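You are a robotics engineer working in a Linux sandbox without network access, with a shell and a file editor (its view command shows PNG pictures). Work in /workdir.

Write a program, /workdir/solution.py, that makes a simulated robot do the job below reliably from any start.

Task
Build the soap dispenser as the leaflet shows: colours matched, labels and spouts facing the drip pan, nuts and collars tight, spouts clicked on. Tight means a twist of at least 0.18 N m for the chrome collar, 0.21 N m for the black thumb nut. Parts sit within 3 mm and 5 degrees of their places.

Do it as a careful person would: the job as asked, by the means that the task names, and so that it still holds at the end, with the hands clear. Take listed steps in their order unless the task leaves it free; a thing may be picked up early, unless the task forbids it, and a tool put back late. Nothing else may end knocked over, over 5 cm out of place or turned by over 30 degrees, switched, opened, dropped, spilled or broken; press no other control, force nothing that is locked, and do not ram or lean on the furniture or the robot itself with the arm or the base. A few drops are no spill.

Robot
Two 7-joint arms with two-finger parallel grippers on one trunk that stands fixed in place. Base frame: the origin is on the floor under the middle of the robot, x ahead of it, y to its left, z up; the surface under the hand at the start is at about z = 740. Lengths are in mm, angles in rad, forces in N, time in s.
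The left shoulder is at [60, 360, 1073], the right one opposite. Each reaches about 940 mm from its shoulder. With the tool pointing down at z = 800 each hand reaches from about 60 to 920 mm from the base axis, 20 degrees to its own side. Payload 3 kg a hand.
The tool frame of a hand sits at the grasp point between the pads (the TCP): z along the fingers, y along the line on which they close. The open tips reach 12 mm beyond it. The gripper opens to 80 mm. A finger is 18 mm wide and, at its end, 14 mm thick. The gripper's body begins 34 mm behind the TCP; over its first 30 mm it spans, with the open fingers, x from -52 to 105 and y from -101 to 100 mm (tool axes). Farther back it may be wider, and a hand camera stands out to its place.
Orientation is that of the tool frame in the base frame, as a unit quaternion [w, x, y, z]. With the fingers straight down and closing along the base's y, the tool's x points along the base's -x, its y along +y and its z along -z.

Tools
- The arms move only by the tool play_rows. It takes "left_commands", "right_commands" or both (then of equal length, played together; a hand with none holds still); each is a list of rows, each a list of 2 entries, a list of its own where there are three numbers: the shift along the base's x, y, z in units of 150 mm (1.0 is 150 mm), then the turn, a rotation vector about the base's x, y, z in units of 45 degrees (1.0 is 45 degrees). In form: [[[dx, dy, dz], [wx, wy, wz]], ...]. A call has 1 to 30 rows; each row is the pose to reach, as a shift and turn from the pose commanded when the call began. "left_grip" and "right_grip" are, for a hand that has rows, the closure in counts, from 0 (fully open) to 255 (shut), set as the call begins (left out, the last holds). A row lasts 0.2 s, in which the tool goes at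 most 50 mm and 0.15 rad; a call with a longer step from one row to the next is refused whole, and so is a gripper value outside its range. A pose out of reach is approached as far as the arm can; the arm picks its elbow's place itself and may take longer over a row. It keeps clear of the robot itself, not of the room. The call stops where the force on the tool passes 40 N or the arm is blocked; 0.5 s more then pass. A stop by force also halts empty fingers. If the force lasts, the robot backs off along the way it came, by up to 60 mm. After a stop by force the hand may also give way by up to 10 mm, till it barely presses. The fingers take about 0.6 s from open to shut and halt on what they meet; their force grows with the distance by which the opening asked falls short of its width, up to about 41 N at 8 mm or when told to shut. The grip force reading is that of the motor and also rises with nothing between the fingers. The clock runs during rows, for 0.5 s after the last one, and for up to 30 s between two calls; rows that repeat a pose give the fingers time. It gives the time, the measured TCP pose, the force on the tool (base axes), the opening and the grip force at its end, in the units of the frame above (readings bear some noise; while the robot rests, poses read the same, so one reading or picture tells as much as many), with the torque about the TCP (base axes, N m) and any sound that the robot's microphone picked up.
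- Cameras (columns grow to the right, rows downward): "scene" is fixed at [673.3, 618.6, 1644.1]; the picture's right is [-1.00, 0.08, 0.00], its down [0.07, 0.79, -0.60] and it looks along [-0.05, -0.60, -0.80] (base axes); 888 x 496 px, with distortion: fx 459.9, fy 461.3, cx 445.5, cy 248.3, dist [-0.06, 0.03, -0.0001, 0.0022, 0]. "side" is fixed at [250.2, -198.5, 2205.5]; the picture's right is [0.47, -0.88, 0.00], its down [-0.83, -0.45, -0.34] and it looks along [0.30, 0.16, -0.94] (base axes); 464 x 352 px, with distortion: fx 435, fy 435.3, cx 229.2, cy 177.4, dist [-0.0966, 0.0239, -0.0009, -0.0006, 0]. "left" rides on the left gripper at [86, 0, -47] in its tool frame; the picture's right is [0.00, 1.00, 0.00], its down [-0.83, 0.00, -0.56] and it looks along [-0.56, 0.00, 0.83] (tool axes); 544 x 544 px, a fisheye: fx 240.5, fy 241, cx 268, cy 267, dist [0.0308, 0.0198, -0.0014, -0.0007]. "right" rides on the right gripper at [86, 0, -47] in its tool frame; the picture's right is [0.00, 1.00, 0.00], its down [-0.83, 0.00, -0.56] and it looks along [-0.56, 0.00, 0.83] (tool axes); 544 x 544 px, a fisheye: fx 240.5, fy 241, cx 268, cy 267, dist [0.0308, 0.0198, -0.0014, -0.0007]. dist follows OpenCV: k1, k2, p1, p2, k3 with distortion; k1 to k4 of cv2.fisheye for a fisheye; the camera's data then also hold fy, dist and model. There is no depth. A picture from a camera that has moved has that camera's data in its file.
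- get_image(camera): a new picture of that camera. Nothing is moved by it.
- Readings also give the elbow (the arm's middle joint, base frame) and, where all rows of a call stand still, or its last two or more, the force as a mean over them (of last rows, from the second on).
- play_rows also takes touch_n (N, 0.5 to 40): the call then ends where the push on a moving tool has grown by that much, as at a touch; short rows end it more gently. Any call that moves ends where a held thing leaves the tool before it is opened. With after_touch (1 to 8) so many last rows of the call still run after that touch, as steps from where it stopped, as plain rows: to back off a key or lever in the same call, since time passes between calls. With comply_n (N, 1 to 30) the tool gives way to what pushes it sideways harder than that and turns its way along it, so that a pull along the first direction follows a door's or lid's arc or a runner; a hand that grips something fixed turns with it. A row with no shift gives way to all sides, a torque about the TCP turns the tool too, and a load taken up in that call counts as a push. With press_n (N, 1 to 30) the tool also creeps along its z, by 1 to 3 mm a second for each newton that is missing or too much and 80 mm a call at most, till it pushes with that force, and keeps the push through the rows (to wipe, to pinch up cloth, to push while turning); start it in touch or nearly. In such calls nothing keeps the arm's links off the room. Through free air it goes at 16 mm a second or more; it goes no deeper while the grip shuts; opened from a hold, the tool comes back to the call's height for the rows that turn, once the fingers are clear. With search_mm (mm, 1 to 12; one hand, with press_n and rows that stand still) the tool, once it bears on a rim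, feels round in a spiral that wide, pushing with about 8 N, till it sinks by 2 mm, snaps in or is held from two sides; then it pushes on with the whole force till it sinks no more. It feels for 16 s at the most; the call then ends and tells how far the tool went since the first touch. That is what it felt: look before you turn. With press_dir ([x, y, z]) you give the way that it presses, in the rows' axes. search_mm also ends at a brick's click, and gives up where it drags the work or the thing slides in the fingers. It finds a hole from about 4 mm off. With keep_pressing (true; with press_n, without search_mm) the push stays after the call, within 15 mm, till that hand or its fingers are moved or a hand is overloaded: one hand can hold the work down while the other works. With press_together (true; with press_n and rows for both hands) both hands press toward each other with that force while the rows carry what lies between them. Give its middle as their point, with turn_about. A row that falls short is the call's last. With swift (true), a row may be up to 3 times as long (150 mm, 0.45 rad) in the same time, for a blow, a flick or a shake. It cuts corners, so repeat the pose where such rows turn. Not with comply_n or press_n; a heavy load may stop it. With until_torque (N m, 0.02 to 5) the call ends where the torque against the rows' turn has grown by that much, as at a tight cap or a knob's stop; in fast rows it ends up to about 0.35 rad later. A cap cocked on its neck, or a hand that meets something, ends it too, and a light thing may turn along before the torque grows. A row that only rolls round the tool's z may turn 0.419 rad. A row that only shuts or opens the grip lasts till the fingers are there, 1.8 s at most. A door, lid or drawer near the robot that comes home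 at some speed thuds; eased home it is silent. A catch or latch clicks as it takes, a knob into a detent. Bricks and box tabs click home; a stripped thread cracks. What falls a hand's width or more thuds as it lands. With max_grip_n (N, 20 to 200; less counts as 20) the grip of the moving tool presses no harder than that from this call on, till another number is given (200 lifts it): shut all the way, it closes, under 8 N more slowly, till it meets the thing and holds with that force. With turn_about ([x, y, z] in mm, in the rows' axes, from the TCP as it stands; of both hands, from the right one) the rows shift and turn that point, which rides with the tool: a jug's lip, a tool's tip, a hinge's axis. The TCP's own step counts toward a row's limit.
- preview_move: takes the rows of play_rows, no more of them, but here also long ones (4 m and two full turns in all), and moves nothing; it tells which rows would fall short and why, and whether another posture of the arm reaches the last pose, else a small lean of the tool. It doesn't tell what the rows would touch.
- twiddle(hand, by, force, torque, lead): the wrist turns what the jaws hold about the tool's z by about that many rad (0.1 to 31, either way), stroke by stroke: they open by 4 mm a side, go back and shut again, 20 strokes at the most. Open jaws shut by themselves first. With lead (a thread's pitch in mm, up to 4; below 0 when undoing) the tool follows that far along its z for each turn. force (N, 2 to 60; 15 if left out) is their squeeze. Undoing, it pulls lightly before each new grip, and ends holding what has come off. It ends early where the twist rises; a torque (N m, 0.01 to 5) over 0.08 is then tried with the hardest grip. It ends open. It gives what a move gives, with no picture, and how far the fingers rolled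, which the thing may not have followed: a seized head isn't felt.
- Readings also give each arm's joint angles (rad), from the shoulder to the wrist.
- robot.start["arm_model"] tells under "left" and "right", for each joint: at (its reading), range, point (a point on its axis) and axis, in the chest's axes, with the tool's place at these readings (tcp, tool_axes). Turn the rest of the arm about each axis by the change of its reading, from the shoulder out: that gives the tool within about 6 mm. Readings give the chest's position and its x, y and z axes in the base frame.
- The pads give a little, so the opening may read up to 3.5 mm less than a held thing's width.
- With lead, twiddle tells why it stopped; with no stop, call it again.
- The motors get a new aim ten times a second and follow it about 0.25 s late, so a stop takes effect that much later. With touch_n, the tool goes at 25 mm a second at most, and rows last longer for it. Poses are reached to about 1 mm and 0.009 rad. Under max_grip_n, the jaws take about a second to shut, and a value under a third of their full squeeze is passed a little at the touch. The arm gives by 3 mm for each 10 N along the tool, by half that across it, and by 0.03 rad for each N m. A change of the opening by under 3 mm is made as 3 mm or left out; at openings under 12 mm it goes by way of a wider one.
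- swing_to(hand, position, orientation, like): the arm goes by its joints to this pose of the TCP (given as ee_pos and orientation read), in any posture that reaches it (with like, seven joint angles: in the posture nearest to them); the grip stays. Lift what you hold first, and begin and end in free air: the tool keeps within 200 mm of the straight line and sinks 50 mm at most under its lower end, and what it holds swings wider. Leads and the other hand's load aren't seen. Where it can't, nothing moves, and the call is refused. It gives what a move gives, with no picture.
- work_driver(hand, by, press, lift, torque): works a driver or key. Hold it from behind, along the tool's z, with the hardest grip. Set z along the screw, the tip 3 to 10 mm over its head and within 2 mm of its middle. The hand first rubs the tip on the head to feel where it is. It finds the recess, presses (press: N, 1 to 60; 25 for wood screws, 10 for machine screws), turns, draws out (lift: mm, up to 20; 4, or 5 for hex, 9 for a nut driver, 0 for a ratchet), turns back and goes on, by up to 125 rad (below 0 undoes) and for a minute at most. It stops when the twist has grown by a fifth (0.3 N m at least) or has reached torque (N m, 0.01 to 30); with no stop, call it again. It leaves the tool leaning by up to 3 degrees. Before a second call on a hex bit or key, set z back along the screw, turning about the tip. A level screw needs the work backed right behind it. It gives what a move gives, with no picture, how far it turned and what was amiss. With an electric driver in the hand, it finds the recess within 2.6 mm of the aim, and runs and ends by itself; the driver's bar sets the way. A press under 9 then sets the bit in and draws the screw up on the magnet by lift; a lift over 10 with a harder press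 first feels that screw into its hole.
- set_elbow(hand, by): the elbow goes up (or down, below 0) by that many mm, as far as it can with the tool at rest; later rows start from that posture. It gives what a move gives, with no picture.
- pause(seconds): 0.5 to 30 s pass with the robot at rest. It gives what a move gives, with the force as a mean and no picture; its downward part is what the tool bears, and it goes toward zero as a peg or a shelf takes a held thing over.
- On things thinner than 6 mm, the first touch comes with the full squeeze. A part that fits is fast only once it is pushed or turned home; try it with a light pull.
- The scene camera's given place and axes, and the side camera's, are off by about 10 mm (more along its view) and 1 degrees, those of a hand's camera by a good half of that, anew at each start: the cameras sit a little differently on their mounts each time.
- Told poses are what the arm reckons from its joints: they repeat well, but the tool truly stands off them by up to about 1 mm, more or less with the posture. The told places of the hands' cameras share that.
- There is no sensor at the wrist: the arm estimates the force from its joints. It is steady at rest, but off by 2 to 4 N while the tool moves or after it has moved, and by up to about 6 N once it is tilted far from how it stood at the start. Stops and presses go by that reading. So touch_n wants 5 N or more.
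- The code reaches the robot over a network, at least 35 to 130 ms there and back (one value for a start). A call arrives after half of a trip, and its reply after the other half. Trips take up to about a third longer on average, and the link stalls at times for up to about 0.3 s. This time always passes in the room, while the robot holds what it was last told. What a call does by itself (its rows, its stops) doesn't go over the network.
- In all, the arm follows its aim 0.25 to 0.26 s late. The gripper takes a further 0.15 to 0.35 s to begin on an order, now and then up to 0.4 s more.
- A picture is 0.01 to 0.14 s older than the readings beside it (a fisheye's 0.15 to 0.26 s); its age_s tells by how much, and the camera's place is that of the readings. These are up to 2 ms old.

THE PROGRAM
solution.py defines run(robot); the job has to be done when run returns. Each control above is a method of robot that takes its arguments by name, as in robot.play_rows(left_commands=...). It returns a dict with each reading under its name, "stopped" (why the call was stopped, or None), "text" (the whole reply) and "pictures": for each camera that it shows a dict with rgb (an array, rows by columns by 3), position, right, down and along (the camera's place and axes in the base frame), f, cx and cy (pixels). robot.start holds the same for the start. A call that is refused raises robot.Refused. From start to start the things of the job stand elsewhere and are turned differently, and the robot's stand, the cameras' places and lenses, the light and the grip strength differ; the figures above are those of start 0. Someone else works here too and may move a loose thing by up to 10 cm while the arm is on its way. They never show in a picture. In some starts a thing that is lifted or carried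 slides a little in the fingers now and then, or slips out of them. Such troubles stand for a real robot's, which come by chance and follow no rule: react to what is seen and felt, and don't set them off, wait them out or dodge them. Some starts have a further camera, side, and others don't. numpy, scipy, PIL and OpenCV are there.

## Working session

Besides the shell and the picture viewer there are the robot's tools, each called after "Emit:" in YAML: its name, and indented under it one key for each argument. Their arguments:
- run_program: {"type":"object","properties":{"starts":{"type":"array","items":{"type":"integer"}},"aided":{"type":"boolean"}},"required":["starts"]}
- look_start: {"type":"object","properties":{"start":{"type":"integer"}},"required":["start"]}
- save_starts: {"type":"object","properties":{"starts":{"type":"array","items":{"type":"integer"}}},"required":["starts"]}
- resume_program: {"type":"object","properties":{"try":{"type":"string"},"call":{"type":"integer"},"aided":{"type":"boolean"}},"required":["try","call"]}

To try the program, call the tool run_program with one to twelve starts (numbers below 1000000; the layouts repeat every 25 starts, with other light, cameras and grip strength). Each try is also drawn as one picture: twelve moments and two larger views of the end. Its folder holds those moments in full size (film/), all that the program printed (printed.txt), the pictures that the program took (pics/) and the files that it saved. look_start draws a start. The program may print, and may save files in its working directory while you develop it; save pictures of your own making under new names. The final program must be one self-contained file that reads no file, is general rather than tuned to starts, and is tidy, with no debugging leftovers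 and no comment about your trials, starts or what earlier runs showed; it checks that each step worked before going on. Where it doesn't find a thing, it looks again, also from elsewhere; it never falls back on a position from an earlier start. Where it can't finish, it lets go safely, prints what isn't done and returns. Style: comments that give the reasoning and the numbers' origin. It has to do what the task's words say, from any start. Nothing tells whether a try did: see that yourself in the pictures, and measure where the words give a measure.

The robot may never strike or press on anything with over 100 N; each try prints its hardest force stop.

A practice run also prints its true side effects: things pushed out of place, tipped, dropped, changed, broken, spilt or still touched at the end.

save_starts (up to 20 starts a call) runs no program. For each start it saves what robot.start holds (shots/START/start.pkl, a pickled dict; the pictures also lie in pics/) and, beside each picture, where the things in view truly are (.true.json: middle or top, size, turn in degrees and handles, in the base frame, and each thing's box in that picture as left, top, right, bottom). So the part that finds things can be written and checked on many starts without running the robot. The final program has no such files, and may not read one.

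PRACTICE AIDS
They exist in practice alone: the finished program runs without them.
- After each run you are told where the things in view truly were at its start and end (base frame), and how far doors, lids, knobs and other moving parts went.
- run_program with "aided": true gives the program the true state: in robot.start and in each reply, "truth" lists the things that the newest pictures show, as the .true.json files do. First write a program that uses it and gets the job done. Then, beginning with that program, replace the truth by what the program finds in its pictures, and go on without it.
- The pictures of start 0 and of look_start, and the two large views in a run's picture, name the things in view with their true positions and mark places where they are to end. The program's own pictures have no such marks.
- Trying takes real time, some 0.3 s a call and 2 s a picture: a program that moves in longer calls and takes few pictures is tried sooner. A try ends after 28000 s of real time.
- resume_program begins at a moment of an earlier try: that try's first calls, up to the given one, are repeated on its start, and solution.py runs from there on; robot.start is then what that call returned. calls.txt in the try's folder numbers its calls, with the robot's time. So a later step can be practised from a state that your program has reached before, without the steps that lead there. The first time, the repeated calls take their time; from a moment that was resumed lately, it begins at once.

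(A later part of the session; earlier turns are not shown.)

```bash
cd /workdir && cat src/20_parts.py && cat src/40_arm.py
```

```text
# --------------------------------------------------------------------------------------------
# The kit. Sizes were measured in close-up pictures. A part's frame has z up and x away from the
# drip pan, as it sits in the dispenser.
# --------------------------------------------------------------------------------------------

TABLE, MAT = 740.0, 8.0                    # the table's height (from the task), the mat's thickness
PITCH, POSTS = 72.0, 130.0                 # from the middle pocket to the next, and to a post
POCKETS = {"green": PITCH, "orange": 0.0, "purple": -PITCH}      # as on the leaflet

# Where the kit's holders keep its parts, in the mat's frame.
HOLDERS = {"bar": [(123, 0, 12)], "tile": [(-120, y, 0) for y in (205, 275, 345)], "pump": [(110, y, 94) for y in (-230, -285, -340)]}

# Rows of points on a flask's label and on a tile's lettering; and the four turns that leave the
# part's outline as it is, but not its label.
LABELS = {"flask": (np.array([[(-24.5, y, z) for y in np.linspace(-10, 10, 7)] for z in np.linspace(38, 71, 9)]),
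                    np.array([turn(Z, 90 * k) for k in range(4)])),
          "tile": (np.array([[(-2.0, y, z) for y in np.linspace(-16, 16, 33)] for z in (17, 18, 19)]),
                   np.array([np.eye(4)] + [about((0, 0, 14), turn(axis, 180)) for axis in (Z, X, Y)]))}

# By how much a threaded part turns and sinks till it is tight, the thread's pitch, the TCP's height over
# the tight part (the pads then cover it from first to last), its width, and the twist asked for (N m).
THREADS = {"nut": types.SimpleNamespace(turn=2200, sink=9.4, pitch=1.5, height=16, width=27, twist=0.21),
           "collar": types.SimpleNamespace(turn=730, sink=5.5, pitch=2.75, height=18, width=34, twist=0.18)}


def hand_solids(gap):
    """The gripper in its tool frame: fingers (the first four solids), body, camera and wrist."""
    s = Shape()
    for side in (np.eye(4), turn(Z, 180)):
        s.block((-9, gap / 2, -7), (9, gap / 2 + 14.5, 12.25), frame=side)
        s.block((-10.5, gap / 2 + 1, -36), (10.5, gap / 2 + 26, -7), frame=side)
    s.block((-22, -102, -110), (22, 102, -34))
    s.block((-52, -17, -78), (-22, 17, -42))
    s.block((-45, -45, -210), (45, 45, -105), is_round=True)
    s.block((22, -17, -80), (105, 17, -47))
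    return s.solids


def pads_shape():
    """The outline of the two black pads at full opening, as the hand's camera sees it."""
    s = Shape(1)
    for side in (1, -1):
        corners = np.array([(8.8, 43, 9.5), (8.8, 49.6, 9.5), (8.8, 49.6, -4.95),
                            (-10.35, 49.6, -4.95), (-10.35, 43, -4.95)]) * (1, side, 1)
        for a, b in zip(corners, corners[1:]):
            s.line(a + unit(b - a), b - unit(b - a), X - Z, Z - X)
    return s


def mat_shape():
    s = Shape(12)
    s.box((-160, -390, -MAT), (160, 390, 0), foot=False)
    return s


def bench_shape():
    """In the mat's frame: the table, the mat, and what is fixed on and beside it."""
    s = Shape()
    s.block((-194, -594, -60), (420, 594, -MAT))
    s.block((-160, -390, -MAT), (160, 390, 0))
    s.block((90, -368, 90), (130, -202, 94))                     # the pump rack
    for y in (-368, -206):
        s.block((90, y, 0), (130, y + 4, 90))
    for y in (205, 275, 345):                                    # tile holders
        s.block((-125, y - 25, 0), (-115, y + 25, 9))
    for y in (-100, 100):                                        # the bar's rests
        s.block((105, y - 5, 0), (141, y + 5, 12))
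    for y in (-215, -280, -345):                                 # pegs
        s.block((22, y - 3, 0), (28, y + 3, 9), is_round=True)
    s.block((72, 426, -MAT), (360, 610, 70))                     # the tub of cloths
    s.block((95, 440, 70), (330, 595, 85))
    s.block((-600, -700, -60), (-165, -605, 600))                # the wall to the robot's right
    return s


def leaflet_shape():
    """An A3 sheet on a stand that slopes by 60 degrees, with 10 mm to spare at each side."""
    s = Shape(12)
    s.box((0, -220, -5), (305, 220, 1), frame=turn(Y, -60))
    s.block((-5, -220, 0), (5, 220, 8))
    return s


def base_shape():
    s = Shape(5)
    s.box((-100.4, -146.2, -12), (31.1, 146.2, 0), 1, crease=False)
    for y in POCKETS.values():
        for k in range(4):
            wall = shift(0, y, 0) @ turn(Z, 90 * k)
            s.block((25, -27.6, 0), (27.6, 27.6, 20.5), frame=wall)      # its flared lip shows no sharp edge
        for x in (-40, -32):                                     # the walls of the tile's slot
            s.block((x, y - 25, 0), (x + 2, y + 25, 10))
    for k, (u, v) in enumerate([(24.5, 96), (96, 24.5)] * 2):                    # the rim round the pan
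        s.block((u, -v, 0), (u + 2, v, 5), frame=shift(-70, 0, 0) @ turn(Z, 90 * k))
    for y in (-POSTS, POSTS):
        s.spacing = 4
        s.cylinder(8, 0, 90, centre=(0, y), ends=(1,))
        s.spacing = 2
        s.cylinder(4, 90, 107, 0.5, centre=(0, y), ends=(1,))
    return s


def bar_shape():
    s = Shape(5)
    s.box((-21, -145, 0), (21, 145, 5), 0.3, solid=False)
    s.spacing = 3
    for y in POCKETS.values():
        s.ring(13, 5, 1, -1, centre=(0, y))
    for y in (-POSTS, POSTS):
        s.ring(4.2, 5, 1, -1, centre=(0, y))
    for x in (-21, 13):
        s.block((x, -145, 0), (x + 8, 145, 5))
    for y0, y1 in ((-145, -85.5), (-58.5, -13.5), (13.5, 58.5), (85.5, 145)):
        s.block((-13, y0, 0), (13, y1, 5))
    return s


def pan_shape():
    """Its short ends have their points closer together: they alone tell where it is along its length."""
    s = Shape()
    s.block((-23.5, -95, 0), (23.5, 95, 4), 1)
    for k, (u, v) in enumerate([(23.5, 95), (95, 23.5)] * 2):
        R, s.spacing = turn(Z, 90 * k), 2 if k % 2 else 4
        s.block((u - 2.5, -v, 0), (u, v, 14), 1, R)
        for x, z, side, up, radius in ((u - 1, 13.2, X, Z, 1), (u - 1, 1, X, -Z, 1), (u - 2.5, 14.2, -X, Z, 0)):
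            s.line(place(R, (x, 5.5 - v, z)), place(R, (x, v - 5.5, z)), place(R, side), up, radius, crease=not radius)
    return s


def grid_shape():
    s = Shape(6)
    for x in np.linspace(-18, 18, 5):
        s.box((x - 1.5, -87, 0), (x + 1.5, 87, 8), foot=abs(x) > 17)
    s.spacing = 2
    for y in (-91, -2, 87):
        s.box((-19.5, y, 0), (19.5, y + 4, 8), foot=y != -2)
    s.box((-2, -12, 8), (2, 12, 20), foot=False)
    return s


def tile_shape():
    s = Shape(2)
    s.box((-2, -22, 0), (2, 22, 28), 0.5, crease=False)
    return s


def flask_shape():
    """Its corners, its foot and its shoulder are each rounded by another radius."""
    s = Shape(3)
    s.block((-24, -24, 0), (24, 24, 90), 5)
    for R in (turn(Z, 90 * k) for k in range(4)):
        for a, b, face, radius in (((17, 17, 3), (17, 17, 84), Y, 7), ((22, -17, 2), (22, 17, 2), -Z, 2), ((19, -17, 85), (19, 17, 85), Z, 5)):
            s.line(place(R, a), place(R, b), place(R, X), place(R, face), radius, crease=False)
    s.spacing = 2
    s.cylinder(12, 90, 111, 0.7, ends=(1,))
    s.ring(8.5, 111, 1, -1)
    return s


def pump_shape():
    """The origin is under the flange."""
    s = Shape(1.5)
    s.cylinder(4, 11, 31, 0.5, ends=(1,))
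    s.cylinder(7, 2, 11, 0.5, ends=(1,))
    s.cylinder(12, 0, 2, 0.3)
    s.spacing = 3
    s.cylinder(7.5, -26, 0, ends=(-1,))
    s.cylinder(2.5, -90, -26, ends=())
    return s


def collar_shape():
    """Its side is a mirror and shows no edges; its top does."""
    s = Shape(2)
    s.block((-17, -17, 0), (17, 17, 17), 1, is_round=True)
    s.ring(16, 18, 1)
    s.ring(7.6, 18, 1, -1)
    s.ring(16, 0, -1)
    s.ring(13, 0, -1, -1)
    return s


def nut_shape():
    """A knurled disc on a hub."""
    s = Shape(2)
    s.cylinder(8.7, 0, 4, ends=(-1,))
    s.cylinder(13.1, 4, 16.2, 0.5)
    s.ring(4.2, 16.2, 1, -1)
    s.ring(4.2, 0, -1, -1)
    return s


def spout_shape():
    s = Shape(2)
    s.cylinder(11.5, 0, 23.2, 1)
    s.ring(4.5, 0, -1, -1)
    s.box((-57.5, -3.8, -3.3), (-10, 3.8, 3.3), 0.7, shift(0, 0, 19.2) @ turn(Y, -4.2), crease=False)
    return s


class Kind:
    """What is known of a kind of part.

    entry: how far over its place it can first catch on a rim. fold: in how many turns about z it
    is the same part (0: in any turn); looks: the same for its outline alone. lying: the turns that
    bring it to rest in other ways than upright. seen: the evidence that it has to reach, which is
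    more than other things of the kit give for its shape.
    """

    def __init__(self, name, shape, entry=0.0, fold=1, looks=None, tone=None, lying=(), seen=0.3):
        self.name, self.shape, self.entry, self.fold, self.tone, self.seen = name, shape, entry, fold, tone, seen
        self.looks = fold if looks is None else looks
        self.label, self.likes = LABELS.get(name, (None, np.eye(4)[None]))
        self.skin = shape.solids.skin(3 if np.ptp(shape.edges[:, :3]) < 350 else 40)
        self.middle = (self.skin.min(0) + self.skin.max(0)) / 2
        self.radius = np.linalg.norm(self.skin - self.middle, axis=1).max()
        self.rests = [self.resting(R) for R in (np.eye(4), *lying)]
        self.stands = name not in ("tile", "pump")               # these need a holder to stay upright
        self.unheld = [rest for rest in self.rests if self.stands or abs(rest[2, 2]) < 0.5]

    def resting(self, R):
        """The pose that is turned so and has its lowest point at height 0."""
        return shift(0, 0, -place(R, self.skin)[:, 2].min()) @ R

    def nearest_rest(self, T):
        """The way of resting that is nearest to a pose, be it turned about its z to a like outline."""
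        spins = np.arange(self.looks) * 360 / self.looks if self.looks else [heading(T[2]) - 90]
        return max((rest @ turn(Z, -spin) for rest in self.rests for spin in spins), key=lambda rest: rest[2, :3] @ T[2, :3])

    def levelled(self, T):
        """The pose, tipped about the part's middle onto its nearest side."""
        return about(place(T, self.middle), swing((T @ inverse(self.nearest_rest(T)))[:3, 2], Z)) @ T


KINDS = {kind.name: kind for kind in (
    Kind("leaflet", leaflet_shape()),
    Kind("base", base_shape()),
    Kind("pan", pan_shape(), 5, 2, seen=0.55),
    Kind("grid", grid_shape(), 10.5, 2, seen=0.37),
    Kind("tile", tile_shape(), 8, 1, 2, lying=[turn(Y, 90), turn(Y, -90), turn(Y, 180)]),
    Kind("flask", flask_shape(), 21, 1, 4, lying=[turn(X, 90)]),
    Kind("bar", bar_shape(), 21, 2, seen=0.5),
    Kind("nut", nut_shape(), 3.5, 0, tone="black", lying=[turn(X, 90), turn(X, 180)]),
    Kind("pump", pump_shape(), 26, 0, lying=[turn(X, 84)]),
    Kind("collar", collar_shape(), 9, 0, lying=[turn(X, 90), turn(X, 180)], seen=0.5),
    # On its side a spout rests on its cylinder and the tip of its arm; upside down, on its top.
    Kind("spout", spout_shape(), 11, lying=[turn(Y, -8) @ turn(X, 90), turn(Y, -8) @ turn(X, -90), turn(X, 180)]))}


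# --------------------------------------------------------------------------------------------
# The arms.
# --------------------------------------------------------------------------------------------

DOWN = turn(Y, 180)          # fingers straight down, the camera on the robot's side
ROW_MM, ROW_DEG, ROWS = 48.0, 8.3, 30      # a little under play_rows' 50 mm and 0.15 rad


def tool_at(position, yaw=0.0, pointing=-Z):
    """A tool pose: turned by yaw about the vertical, then leaned to point the given way."""
    return shift(position) @ swing(-Z, pointing) @ turn(Z, yaw) @ DOWN


def leaning(degrees, towards):
    """The direction that leans from straight down by so much, towards the given heading."""
    a, b = np.radians([degrees, towards])
    return np.array([np.sin(a) * np.cos(b), np.sin(a) * np.sin(b), -np.cos(a)])


def between(A, B, step=ROW_MM, angle=ROW_DEG):
    """Poses on the straight way from A (left out) to B."""
    distance, degrees = apart(A, B)
    n = max(1, int(np.ceil(max(distance / step, degrees / angle))))
    way = np.r_[B[:3, 3] - A[:3, 3], rotation_vector(B @ inverse(A))]
    return [about(A[:3, 3], screw(way * k / n)) @ A for k in range(1, n + 1)]


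class Arm:
    """One arm: what it can reach, and its moves. All arms share the latest readings."""

    # From arm_model: shoulder to elbow and elbow to wrist, the wrist's offset from the tool's
    # axis, how far behind the TCP that is, and the forearm's slant against its own joint axis.
    UPPER, FORE, OFFSET, BEHIND, SLANT = 326.6, 392.8, 88.0, 207.0, 12.1

    def __init__(self, robot, readings, name, model):
        self.robot, self.readings, self.name = robot, readings, name
        self.side = 1 if name == "left" else -1
        self.shoulder = np.add(readings["chest position"], model["point"][1])
        self.last_joint = np.array(model["range"][6])
        self.camera = Camera()
        self.view = None                   # its camera's latest picture
        self.part = self.hold = None       # what it holds, and that part's pose in the tool's frame
        self.width = 0.0                   # of that part, between the pads
        self.heard = ""                    # the sounds that came with its moves

    def read(self, key):
        return self.readings[f"{self.name}_{key}"]

    @property
    def told(self):
        w, *v = self.read("orientation")
        return pose(self.read("ee_pos"), Rotation.from_quat([*v, w]).as_matrix())

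    @property
    def pose(self):
        return self.camera.drift @ self.told

    @property
    def gap(self):
        return self.read("finger_gap")

    @property
    def holding(self):
        """The opening may read 3.5 mm under a held thing's width; empty jaws shut to 0."""
        return max(self.width - 4.5, 0.8) < self.gap < self.width + 2.5 and self.read("finger_force") > 8

    def twist(self, T):
        """The tool's yaw against the arm's own plane, which the last joint has to make up."""
        x, z = T[..., :3, 0], T[..., :3, 2]
        level = x - (x[..., 2:] / (z[..., 2:] - 1.000001)) * (z - Z)
        out = T[..., :3, 3] - self.BEHIND * z - self.shoulder
        degrees = np.degrees(np.arctan2(-level[..., 1], -level[..., 0]) - np.arctan2(out[..., 1], out[..., 0]))
        middle = self.side * np.degrees(self.last_joint.mean())
        return middle + wrap(degrees - middle)

    def posture(self, T):
        """For tool poses: mm of reach to spare, degrees to spare at the wrist, the wrist's place."""
        z = T[..., :3, 2]
        out = T[..., :3, 3] - self.BEHIND * z - self.shoulder
        across = out - z * (out * z).sum(-1, keepdims=True)
        wrist = out - self.OFFSET * unit(across)
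        span = np.linalg.norm(wrist, axis=-1)
        spare = self.UPPER + self.FORE - span
        cosine = (span ** 2 + self.FORE ** 2 - self.UPPER ** 2) / (2 * span * self.FORE)
        forearm = np.degrees(np.arcsin(wrist[..., 2] / span) - np.arccos(np.clip(cosine, -1, 1))) - self.SLANT
        pitch = np.degrees(np.arctan2(z[..., 2], (z * unit(out * [1, 1, 0])).sum(-1)))
        pitch = np.where(pitch > 0, pitch - 360, pitch)
        lean = np.degrees(np.arccos(np.clip(-z[..., 2], -1, 1)))
        # A lean is partly made by the forearm's roll, which uses up some of the last joint's range.
        half = np.degrees(np.ptp(self.last_joint)) / 2
        roll = half - np.abs(self.twist(T) - self.side * np.degrees(self.last_joint.mean())) - 0.3 * lean
        # The sixth joint lets the tool point up to 33 degrees beyond the forearm.
        return spare, np.minimum(roll, 33 - (pitch - forearm)), wrist + self.shoulder

    def reaches(self, T, spare=2.5):
        """Within 15 degrees of a joint's end the arm starts to give up position for turn."""
        length, degrees, _ = self.posture(T)
        return (length >= spare) & (degrees >= 15)

    def drawn_in(self, T, spare=2.5):
        """The pose, moved towards the shoulder as far as it takes to bring it within reach."""
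        for _ in range(3):
            T = shift(unit((self.shoulder - T[:3, 3]) * [1, 1, 0]) * max(spare - self.posture(T)[0], 0)) @ T
        return T

    def sweep(self, A, B):
        """Poses from A (left out) to B through free air: the long way round where the wrist needs
        it, and drawn in towards the shoulder where the straight way is out of reach."""
        twists = self.twist(A), self.twist(B)
        n = max(1, np.linalg.norm(B[:3, 3] - A[:3, 3]) / ROW_MM, abs(twists[1] - twists[0]) / 20,
                angle_between(A[:3, 2], B[:3, 2]) / 10)
        share = np.linspace(0, 1, 4 * int(np.ceil(n)) + 1)
        wanted = min(12, self.posture(A)[0], self.posture(B)[0])
        fine = [A]
        for s in share[1:-1]:
            T = tool_at(A[:3, 3] * (1 - s) + B[:3, 3] * s, 0, A[:3, 2] * (1 - s) + B[:3, 2] * s)
            fine.append(self.drawn_in(T @ turn(Z, self.twist(T) - twists[0] * (1 - s) - twists[1] * s), wanted))
        return self.pace(fine + [B])

    @staticmethod
    def pace(fine):
        """Rows as long as are allowed, evenly along a finely given way."""
        steps = [apart(A, B) for A, B in zip(fine, fine[1:])]
        time = np.cumsum([0] + [max(d / ROW_MM, a / ROW_DEG, 1e-9) for d, a in steps])
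        rows = []
        for t in np.linspace(0, time[-1], int(np.ceil(time[-1])) + 1)[1:]:
            k = min(np.searchsorted(time, t), len(time) - 1)
            A, B = fine[k - 1], fine[k]
            way = np.r_[B[:3, 3] - A[:3, 3], rotation_vector(B @ inverse(A))]
            rows.append(about(A[:3, 3], screw(way * (t - time[k - 1]) / (time[k] - time[k - 1]))) @ A)
        return rows

    def play(self, poses, gap=None, **options):
        """Go through the poses. Returns why the arm stopped, or None. The rows are reckoned from the
        measured pose, which takes out what the arm fell short by; under load its aim stays ahead.
        No pose is asked for that is out of reach: it could pull the elbow through straight."""
        origin, poses = self.pose, [self.drawn_in(T, 0.5) for T in poses]
        for first in range(0, len(poses), ROWS):
            batch = poses[first:first + ROWS]
            rows = [[((T[:3, 3] - origin[:3, 3]) / 150).tolist(),
                     (rotation_vector(T @ inverse(origin)) / (np.pi / 4)).tolist()] for T in batch]
            if gap is not None:
                options[self.name + "_grip"] = int(round(255 * (1 - gap / 80)))
            reply = self.robot.play_rows(**{self.name + "_commands": rows}, **options)
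            self.readings.update(reply)
            self.heard += reply.get("heard") or ""
            if reply["stopped"]:
                return reply["stopped"]
            origin = batch[-1]
        return None

    def line(self, T, step=ROW_MM, rest=0, **options):
        return self.play(between(self.pose, T, step) + [T] * rest, **options)

    def roll(self, degrees, step, pitch, **options):
        """Turn clockwise about the vertical, sinking with a thread. No error in the pose is taken
        out: against a part that is held, that would drag the base along."""
        start, angles = self.pose, np.linspace(0, degrees, int(np.ceil(abs(degrees) / step)) + 1)[1:]
        return self.play([shift(0, 0, -pitch * a / 360) @ about(start[:3, 3], turn(Z, -a)) @ start for a in angles], **options)

    def grip(self, gap, **options):
        """A jolt as a finger touches something can stop the call, and the fingers with it: they are then sent on."""
        if self.play([self.pose], gap=gap, **options):
            self.play([self.pose], gap=gap, **options)

    def feel(self):
        """Press down and feel round in a spiral. Returns whether what is held sank into its place."""
        return "sank" in (self.play([self.pose] * 3, press_n=8, search_mm=3, press_dir=[0, 0, -1]) or "")

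    @property
    def skew(self):
        """How far the upper arm is rolled (rad). posture() takes the elbow to be straight up, at 0."""
        return abs(self.read("joint angles")[2])

    def raise_elbow(self):
        """The arm's own choice lets the elbow wander off in the course of many moves, and the
        forearm could then lean on the wall. This brings it most of the way up, the tool at rest."""
        with contextlib.suppress(self.robot.Refused):
            self.readings.update(self.robot.set_elbow(hand=self.name, by=300))

    def straighten(self):
        """Take the posture with the elbow straight up. The tool strays meanwhile, so this needs free air."""
        pose = dict(position=self.read("ee_pos"), orientation=self.read("orientation"))
        self.readings.update(self.robot.swing_to(hand=self.name, like=[-0.6, 0.1, 0, 2.1, 0, 1, -0.6], **pose))
```

```bash
cd /workdir && cat src/55_scout.py && cat dev/70_dev.py
```

```text
# --------------------------------------------------------------------------------------------
# Getting about, and looking for things.
# --------------------------------------------------------------------------------------------

HIGH = TABLE + 160           # an empty hand travels with its tips over a flask, wherever that is put


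class Trouble(Exception):
    """A step did not go as it should. The message tells what was seen or felt."""


class Slip(Trouble):
    def __init__(self):
        super().__init__("it slipped out of the fingers")


class Missing(Trouble):
    """A part was looked for everywhere in vain."""


class Scout:
    """Moves the hands through free air, and keeps the world up to date with their cameras."""

    # For the left hand, from the mat's middle: x, y, height, yaw, lean and its heading. The right
    # hand does the same mirrored. Together they see each spot of the table from several sides.
    SURVEY = ((-75, 130, 212, 0, 0, 0), (-35, 70, 202, -10, 22, 0), (-65, 400, 222, 20, 0, 0),
              (-15, 330, 222, 70, 12, 90), (5, 330, 227, -90, 0, 0), (-75, 130, 187, -90, 25, -90),
              (-65, 220, 197, -140, 22, 90), (15, 190, 237, -180, 0, 0))

    def __init__(self, robot):
        self.robot, self.readings, self.world = robot, dict(robot.start), World()
        self.arms = [Arm(robot, self.readings, name, robot.start["arm_model"][name]) for name in ("left", "right")]
        self.planner = Planner(self.world, self.arms)
        self.surveys = 0

    def travel(self, arm, T, gap=None, rest=0, again=True):
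        if arm.skew > 0.4:
            arm.raise_elbow()
        if self.world.mat.T is None:
            rows = arm.sweep(arm.pose, T)
        elif arm.part:
            # A load is carried low, unless something whose place isn't known may be in its way.
            load = place(arm.hold, arm.part.kind.skin[::len(arm.part.kind.skin) // 200 + 1])
            hanging = -(load @ T[2, :3]).min()
            rows = self.planner.route(arm, T, load, HIGH - 30 + hanging if self.missing() else 0)
        else:
            rows = self.planner.route(arm, T, lowest=HIGH)
        stopped = arm.play(rows + [T] * rest, gap)
        if arm.part and not arm.holding:
            raise Slip()
        if apart(arm.pose, T)[0] > 5:
            if stopped or not again:
                raise Trouble(f"the {arm.name} hand did not get there ({stopped})")
            # Nothing was in its way, so a joint is at its end. High up, the arm can change its posture.
            arm.line(raised(arm.pose, max(1020 - arm.pose[2, 3], 0)))
            arm.straighten()
            self.travel(arm, T, gap, rest, again=False)

    def park(self, arm):
        """Out of the other arm's way, and clear of the table and the wall."""
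        T = tool_at((470, arm.side * 430, 1020))
        if self.world.mat.T is not None:
            T = tool_at((520, 670 if arm.side > 0 else self.world.mat.T[1, 3] - 470, 1030))
        if max(apart(arm.pose, T)) > 5:
            self.travel(arm, T)
        if arm.skew > 0.35:
            arm.straighten()

    def look(self, arm, T=None, gap=None):
        """A picture from where the hand is, or from a pose. A picture is up to 0.26 s old, so the
        hand rests for two rows first."""
        if T is not None:
            self.park(self.arms[arm is self.arms[0]])
            self.travel(arm, T, gap, rest=2)
        arm.view = View(self.robot.get_image(camera=arm.name)["pictures"][arm.name], arm.camera, arm.told, arm.gap)
        return arm.view

    def survey(self):
        """Pictures of the whole table; each time from somewhat other places."""
        views, (dx, dy, spin) = [], ((0, 0, 0), (-40, -60, 25), (25, 50, -25))[self.surveys % 3]
        self.surveys += 1
        for arm in self.arms:
            for x, y, z, yaw, lean, towards in self.SURVEY:
                T = tool_at(place(self.world.mat.T, (x + dx, arm.side * (y + dy), z)), arm.side * (yaw + spin), leaning(lean, arm.side * towards))
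                T = arm.drawn_in(T, 12)
                if arm.reaches(T):
                    views.append(self.look(arm, T, 80))
        return views

    def missing(self):
        return [part for part in self.world.parts
                if part.T is None and part not in (self.world.leaflet, *(arm.part for arm in self.arms))]

    def search_table(self, views, strict=1.0):
        x, y, _ = self.world.mat.T[:3, 3]
        self.world.search(self.missing(), views, (x - 203, y - 570), (x + 262, y + 570), strict)
        self.find_labels(views)

    def find_labels(self, views):
        for part in self.world.known():
            if part.faces is not None:
                self.world.find_label(part, views)

    def begin(self):
        """Find the mat, learn from it how the cameras sit, and find the kit."""
        world, views = self.world, []
        for x, y, z in ((470, 430, 1020), (560, 250, 1080), (620, 400, 1080)):
            views += [self.look(arm, tool_at((x, arm.side * y, z))) for arm in self.arms]
            if world.find_mat(views) > 0.25:
                break
            world.mat.T = None
        else:
            raise Trouble("the mat is not to be seen")
        views, mat, base, bar = self.survey(), world.mat, world.base, world.bar
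        calibrate(views, [mat], lambda thing: Solids(), (30, 20, 12, 8, 5, 4), "teal")
        calibrate(views, [mat], lambda thing: Solids(), (5, 4, 3, 3, 2))
        # The kit comes with the base in the mat's middle and with the bar, the tiles and the pumps
        # in their holders. That is tried first; what isn't seen there is searched for like the rest.
        base.T, bar.T = mat.T @ shift(35, 0, 12), world.holders(bar)[0]
        others = lambda thing: world.solids(thing)
        calibrate(views, [mat, base, bar], others, (5, 4, 4, 3, 3, 2.5, 2, 2))
        for arm in self.arms:
            centre_on_pads(arm.camera, views)
        calibrate(views, [mat, base, bar], others, (4, 3, 2.5, 2, 2), mounts=False)
        world.find_leaflet(views)
        for part in (base, bar, *world.tiles, *world.pumps):
            for T in world.holders(part) if part.T is None else [part.T]:
                near = world.best_views(part, T, views)
                evidence, T = world.refine(part, T, near, FLAT) if near else (0, T)
                part.T = None
                if evidence > part.kind.seen:
                    part.find(T, near)
                    break
        self.search_table(views)

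    def look_round(self, points, count, heights, normals=None, without=None):
        """Pictures of the points from different sides, with the TCP at any of the heights. Points
        with normals are on a face, which may well be hidden from every side."""
        world, centre, choices = self.world, points.mean(0), []
        others, relief = world.solids(without), world.relief()
        for arm in self.arms:
            tools = np.array([arm.drawn_in(tool_at((*centre[:2], z), yaw) @ shift(back, 0, 0), 10)
                              for yaw in range(0, 360, 30) for z in heights for back in (0, 45)])
            room = np.isfinite(self.planner.cost(arm, raised(tools, -15), 70, 90, 15, relief))
            for T in tools[room]:
                view = arm.view.moved(T)
                sight = view.eye - points
                square_on = 1 if normals is None else np.maximum((unit(sight) * normals).sum(1) - 0.25, 0)
                worth = (view.sees(points) & ~others.hide(points, view.eye, 2)) * square_on / (sight ** 2).sum(1)
                if worth.any():
                    choices.append([worth, unit(view.eye - centre), arm, T])
        if not choices and normals is None:
            raise Trouble("no camera can get a view of it")
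        chosen, need = [], np.ones(len(points))
        while choices and len(chosen) < count:
            # What has been seen matters less from then on, and a change of arms takes time.
            best = max(choices, key=lambda c: c[0] @ need * (1 if any(c[2] is d[2] for d in chosen) else 0.7))
            chosen.append(best)
            need[best[0] > 0] *= 0.5
            choices = [c for c in choices if angle_between(c[1], best[1]) > 28]
        return [self.look(arm, T, 80) for _, _, arm, T in sorted(chosen, key=lambda c: (c[2] is not chosen[0][2], c[2].twist(c[3])))]

    def review(self, point):
        """Look at all that is within reach of a drop or of someone's 10 cm from a point. What is
        no longer where it was is searched for there, with all else that is missing."""
        world = self.world
        spots = np.array([(point[0] + x, point[1] + y, 0) for x in range(-120, 121, 40) for y in range(-120, 121, 40)], float)
        spots[:, 2] = world.relief().at(spots) + 8
        views = self.look_round(spots[spots[:, 2] > TABLE], 5, (HIGH, HIGH + 45))
        self.confirm([part for part in world.known() if np.linalg.norm((part.middle - point)[:2]) < 120 + part.kind.radius], views)
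        world.search([part for part in self.missing() if part.last is not None], views, point[:2] - 200, point[:2] + 200)
        self.find_labels(views)

    def confirm(self, parts, views):
        """Fit parts anew. Those count as lost whose place is well in view and bears no sign of them."""
        world = self.world
        if world.base in parts and world.base.placed:
            evidence, T = world.refine_base(views)
            if evidence > world.base.kind.seen and world.base.off(T) > 1:
                world.move(world.base, T)
        for part in parts:
            near = world.best_views(part, part.T, views)
            if near and part not in (world.base, world.leaflet) and not world.locked(part):
                evidence, T = world.refine(part, part.T, near, SNUG if part.placed else FLAT)
                if evidence > part.kind.seen:
                    if not part.placed and part.off(T) > 2:
                        part.T, part.views, part.inspected = T, near, False
                elif evidence < (0.4 if part.placed else 0.8) * part.kind.seen and world.witness(part, T, near)[1] > 30:
                    part.lose()

    def measure_hosts(self, part):
        """Measure from several sides where the base stands, and the part on it that this one goes on."""
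        world, base = self.world, self.world.base
        points = place(base.T, base.shape.edges[::10, :3])
        views = self.look_round(np.vstack([points, place(part.seat, part.shape.edges[::10, :3])]), 4, (HIGH, HIGH + 45), without=base)
        evidence, T = world.refine_base(views)
        if evidence < base.kind.seen:
            # What stands on the base is left out of the search for it, and then moved with it.
            views = self.survey()
            with world.supposing({other: None for other in world.known() if other.placed}):
                world.search([base], views, points.mean(0)[:2] - 280, points.mean(0)[:2] + 280)
                T = base.T
            if T is None:
                raise Missing("the base is nowhere to be seen")
        world.move(base, T)
        if part.host is not base and not self.perched(part.host, views):
            world.move(part.host, world.refine(part.host, part.host.T, views, SNUG)[1])

    def perched(self, part, views):
        """Whether this is the pan or the grid, caught on the rim round its place. It then has to be put in anew."""
        T = self.world.refine_perched(part, views) if part in (self.world.pan, self.world.grid) else None
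        if T is not None:
            part.T, part.views, part.inspected, part.placed, part.fitted = T, views, True, False, False
        return T is not None

    def find(self, part):
        """Look for a lost part: first round the place where it was, then twice over the whole table.
        In the end a fainter sign of it will do, as it is looked at closely before it is touched."""
        if part.T is None and part.last is not None:
            self.review(place(part.last, part.kind.middle))
        for strict in (1.0, 0.75):
            if part.T is None:
                self.search_table(self.survey(), strict)
        if part.T is None:
            raise Missing("it is nowhere to be seen")

    def close_ups(self, part):
        top = place(part.T, part.kind.skin)[:, 2].max()
        return self.look_round(place(part.T, part.shape.edges[::len(part.shape.edges) // 20 + 1, :3]), 3,
                               top + np.array([45, 80, 120, 160]), without=part)

    def inspect(self, part, views=None):
        """How a part leans or lies is only told well enough from close by."""
        views, middle, wide = views or self.close_ups(part), part.middle, 45 + part.kind.radius
        part.last, part.T = part.T, None
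        self.world.search([part], views, middle[:2] - wide, middle[:2] + wide, 0.85)
        if part.T is None:
            part.ghosts.append(middle)
            part.lose()
            raise Trouble("it is not where it was")
        part.inspected = len(views) > 1
        self.find_labels(views)

    def look_at_face(self, part, face):
        """A picture of the place where the label is if the part has this pose."""
        points = place(face, part.kind.label.reshape(-1, 3)[::4])
        return self.look_round(points, 1, points[:, 2].mean() + np.array([40, 80, 125]), -face[:3, 0], part)

    def look_for_label(self, part):
        """Look at the places that have not been seen well, until the label is found."""
        for face in part.T @ part.kind.likes:
            k = np.abs(part.T @ part.kind.likes - face).sum((1, 2)).argmin()      # the pose turns as more is seen
            if part.faces is not None and part.faces[k, 1] < 0.15:
                self.find_labels(self.look_at_face(part, face))


# ---- development only
import pickle, sys, time, traceback
LOG = open('log.txt', 'w', buffering=1)
class Recorder:
    def __init__(s, robot): s.r, s.start, s.Refused, s.calls, s.truth, s.t, s.npic = robot, robot.start, robot.Refused, [], [], 0, 0
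    def __getattr__(s, name):
        def call(**k):
            if s.t > LIMIT: raise RuntimeError('time limit')
            try: r = getattr(s.r, name)(**k)
            except s.Refused as e: s.calls.append((name, k, str(e))); log('REFUSED', str(e)[:200]); raise
            q = dict(r); s.t = r.get('t', s.t)
            if q.get('pictures'):
                q['pictures'] = {c: dict(p, rgb=cv2.imencode('.png', p['rgb'], [cv2.IMWRITE_PNG_COMPRESSION, 1])[1]) for c, p in q['pictures'].items()}; s.npic += 1
            if r.get('truth') and name == 'get_image': s.truth = r['truth']
            s.calls.append((name, k, q)); return r
        return call
REC, LIMIT = None, 2800
def log(*a): print('%d|%.0f' % (len(REC.calls), REC.t), *a, file=LOG)
def f1(v): return ','.join('%.1f' % x for x in np.ravel(v))
def short(p): return ((p.tone or '')[:1] if p.tone in POCKETS else '') + p.kind.name
def terr(p, T):
    m = place(T, p.kind.middle); c = [np.array(t['centre']) - m for t in REC.truth if p.kind.name in t['name'] and (p.tone not in POCKETS or p.tone in t['name'])]
    return 'tru ' + f1(min(c, key=np.linalg.norm)) if c else ''
def wrap_(cls, name, after=None, before=None):
    f = getattr(cls, name)
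    def g(*a, **k):
        caller = sys._getframe(1).f_code.co_name; b = before(caller, *a, **k) if before else None
        r = f(*a, **k)
        if after: after(caller, b, r, *a, **k)
        return r
    setattr(cls, name, g)
def a_refine(caller, b, r, w, p, T, views, doubt, *a, **k):
    if caller not in ('refine_resting', 'caught', 'refine_swivelled', '<dictcomp>'):
        log('  fit', caller, short(p), 'e%.2f' % r[0], 'd', f1(place(r[1], p.kind.middle) - place(T, p.kind.middle)), 'r', f1(np.degrees(rotation_vector(r[1] @ inverse(T)))), terr(p, r[1]), 'pic', REC.npic - 1)
        FITS.append((caller, w.parts.index(p), REC.npic - 1, T, r[1], r[0], [q.T for q in w.parts]))
FITS = []
wrap_(World, 'refine', a_refine)
wrap_(World, 'refine_swivelled', lambda c, b, r, w, p, T, most, *a: a_refine(c, b, r, w, p, T, *a))
wrap_(World, 'refine_perched', lambda c, b, r, w, p, v: log('PERCHED', short(p), r is not None))
def a_play(caller, b, r, arm, poses, gap=None, **k):
    d = arm.pose[:3, 3] - poses[-1][:3, 3]
    log('   ', arm.name[0], caller, len(poses), f1(arm.pose[:3, 3]), 'd', f1(d), 'a%.1f' % apart(arm.pose, poses[-1])[1], 'F', f1(arm.read('wrist_force')), 'Mz%.2f' % arm.read('ft_torque')[2], 'j%.3f' % arm.read('joint angles')[6], 'q' + f1(np.take(arm.read('joint angles'), (0, 1, 2, 4))), 'g%.1f/%.0f' % (arm.gap, arm.read('finger_force')), (r or '')[15:75], arm.heard[b:])
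wrap_(Arm, 'play', a_play, lambda c, arm, *a, **k: len(arm.heard))
def a_plan(caller, b, m, P, p, goal, aside=False, away=()):
    lean = lambda T: angle_between(T[:3, 2], -Z)
    log('PLAN', short(p), f1(p.middle), 't%.0f' % angle_between(p.T[:3, 2], Z), 'aside' * bool(aside), 'None' if m is None else '%s lean %.0f>%.0f w%.0f/%.0f %s cost %.1f' % (m.arm.name, lean(m.start @ m.grasp), lean(m.to @ m.grasp), m.width, m.opening, 'final' if m.final else 'to ' + f1(m.to[:2, 3]), m.cost))
wrap_(Planner, 'plan', a_plan)
def b_search(caller, w, parts, *a): return list(parts), time.process_time()
def a_search(caller, b, r, w, parts, views, *a):
    log('SEARCH', caller, '%.0fs' % (time.process_time() - b[1]), '; '.join(short(p) + (' None' if p.T is None else ' %s t%.0f e%.2f %s' % (f1(p.middle), angle_between(p.T[:3, 2], Z), w.evidence(p, p.T, w.best_views(p, p.T, views)), terr(p, p.T) if len(b[0]) < 5 else '')) for p in b[0]))
wrap_(World, 'search', a_search, b_search)
wrap_(World, 'find_mat', lambda c, b, r, w, v: log('MAT %.2f' % r, f1(w.mat.T[:2, 3]), heading(w.mat.T[:3, 0])))
wrap_(World, 'find_label', lambda c, b, r, w, f, v: log('LABEL', short(f), 'ok' if f.faces is None else f1(f.faces * 10)))
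wrap_(World, 'witness', lambda c, b, r, w, p, *a: c != 'evidence' and log('  witness', short(p), f1(r)))
wrap_(World, 'refine_base', lambda c, b, r, w, v: log('  base', c, 'e%.2f' % r[0], 'd', f1(r[1][:2, 3] - w.base.T[:2, 3]), 'r%.2f' % heading((r[1] @ inverse(w.base.T))[:3, 0]), f1(r[1][:2, 3]), 'pic', REC.npic - 1))
wrap_(World, 'label_shares', lambda c, b, r, w, p, v: c == 'verify' and log('  label', short(p), f1(r * 10)))
wrap_(Planner, 'push', lambda c, b, r, P, arm, p: log('PUSH', short(p), f1(p.middle), r and f1(r[1][:2, 3] - r[0][:2, 3])))
wrap_(Arm, 'raise_elbow', lambda c, b, r, arm: log('ELBOW', arm.name, '%.2f>%.2f' % (b, arm.skew), arm.readings['stopped']), lambda c, arm: arm.skew)
wrap_(Arm, 'straighten', lambda c, b, r, arm: log('STRAIGHTEN', arm.name, f1(arm.read('joint angles')), arm.readings['stopped']))
for n in ('measure_hosts', 'tighten', 'review', 'inspect', 'look_for_label', 'let_go', 'survey', 'make_room', 'point'):
    if hasattr(Job, n): wrap_(Job, n, None, lambda c, j, *a, n=n, **k: log(n.upper(), short(a[0]) if a and isinstance(a[0], Part) else ''))
wrap_(Job, 'stroke', lambda c, b, r, *a: log("TWIST %.0f %d" % r if r else 'TWIST none'))
_run, _print = run, print
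def run(robot):
    global REC, print
    REC = Recorder(robot); t0 = time.time()
    def print(*a, **k):
        if 'file' not in k: log('PRINT', *a); a = ('%d|%.0f' % (len(REC.calls), REC.t), *a)
        _print(*a, **k)
    try: _run(REC)
    except Exception: _print(traceback.format_exc()[-900:]); log(traceback.format_exc())
    finally:
        _print('t %.0f calls %d pics %d wall %.0f cpu %.0f' % (REC.t, len(REC.calls), REC.npic, time.time() - t0, time.process_time()))
        pickle.dump(dict(start=dict(robot.start), calls=REC.calls, fits=FITS), open('rec.pkl', 'wb'))
```

```bash
cd /workdir && ls runs | tail -20 && for d in runs/023_*; do echo == $d; grep -n -i -E 'pop|snap' $d/log.txt | cut -c1-220 | head -12; done
```

```text
021_start24
021_start7
021_start8
021_start9
022_start0
022_start10
022_start12
022_start13
022_start15
022_start18
022_start21
022_start22
022_start23
022_start4
022_start7
022_start9
023_start1
023_start2
023_start23
023_start6
== runs/023_start1
== runs/023_start2
414:    (snapped if n == 23 else flip)(j, n)
== runs/023_start23
230:175|331     r snap 7 783.1,-132.4,910.1 d -0.4,0.1,0.4 a0.2 F 0.5,-1.8,1.9 Mz0.01 j0.035 q0.2,0.8,0.2,-0.2 g23.2/25  snap
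255:196|366   fit snapped pspout e0.57 d -0.8,0.5,0.0 r 0.0,-0.0,-0.6  pic 43
259:199|372     r roll 2 783.3,-132.0,904.9 d -0.1,0.2,0.1 a0.6 F -0.1,0.8,-0.1 Mz0.20 j0.295 q0.4,0.9,-0.2,0.2 g23.6/25  pop
260:200|373     r grip 1 783.2,-131.9,904.9 d -0.1,0.1,0.0 a0.0 F 0.0,1.0,-0.1 Mz0.20 j0.295 q0.4,0.9,-0.2,0.2 g39.6/0  snap
262:202|374   fit snapped pspout e0.64 d -0.6,1.7,-0.0 r 0.0,-0.0,-4.3  pic 44
266:205|380     r roll 2 784.0,-132.4,905.6 d -0.1,0.4,-0.1 a0.1 F 0.8,0.4,-2.4 Mz0.10 j0.300 q0.4,0.9,-0.2,0.2 g23.5/25  pop
267:206|381     r grip 1 784.0,-132.4,905.5 d -0.0,-0.0,-0.1 a0.0 F 0.8,0.5,-3.0 Mz0.10 j0.300 q0.4,0.9,-0.2,0.2 g39.5/0  snap
269:208|383   fit snapped pspout e0.60 d -0.6,3.5,0.0 r 0.0,-0.0,-9.0  pic 45
276:214|391   fit snapped pspout e0.63 d -0.6,1.8,0.0 r 0.0,-0.0,-4.8  pic 46
280:217|397     r roll 2 783.7,-132.0,905.6 d -0.0,-0.2,-0.1 a0.3 F 0.9,1.0,-0.4 Mz0.07 j0.166 q0.4,0.9,-0.2,0.2 g23.5/25  pop
283:220|400   fit snapped pspout e0.61 d -1.3,0.2,-0.1 r -0.0,0.0,-0.7  pic 47
290:226|409   fit snapped pspout e0.60 d -1.1,4.1,-0.1 r 0.0,0.0,-10.3  pic 48
== runs/023_start6
```

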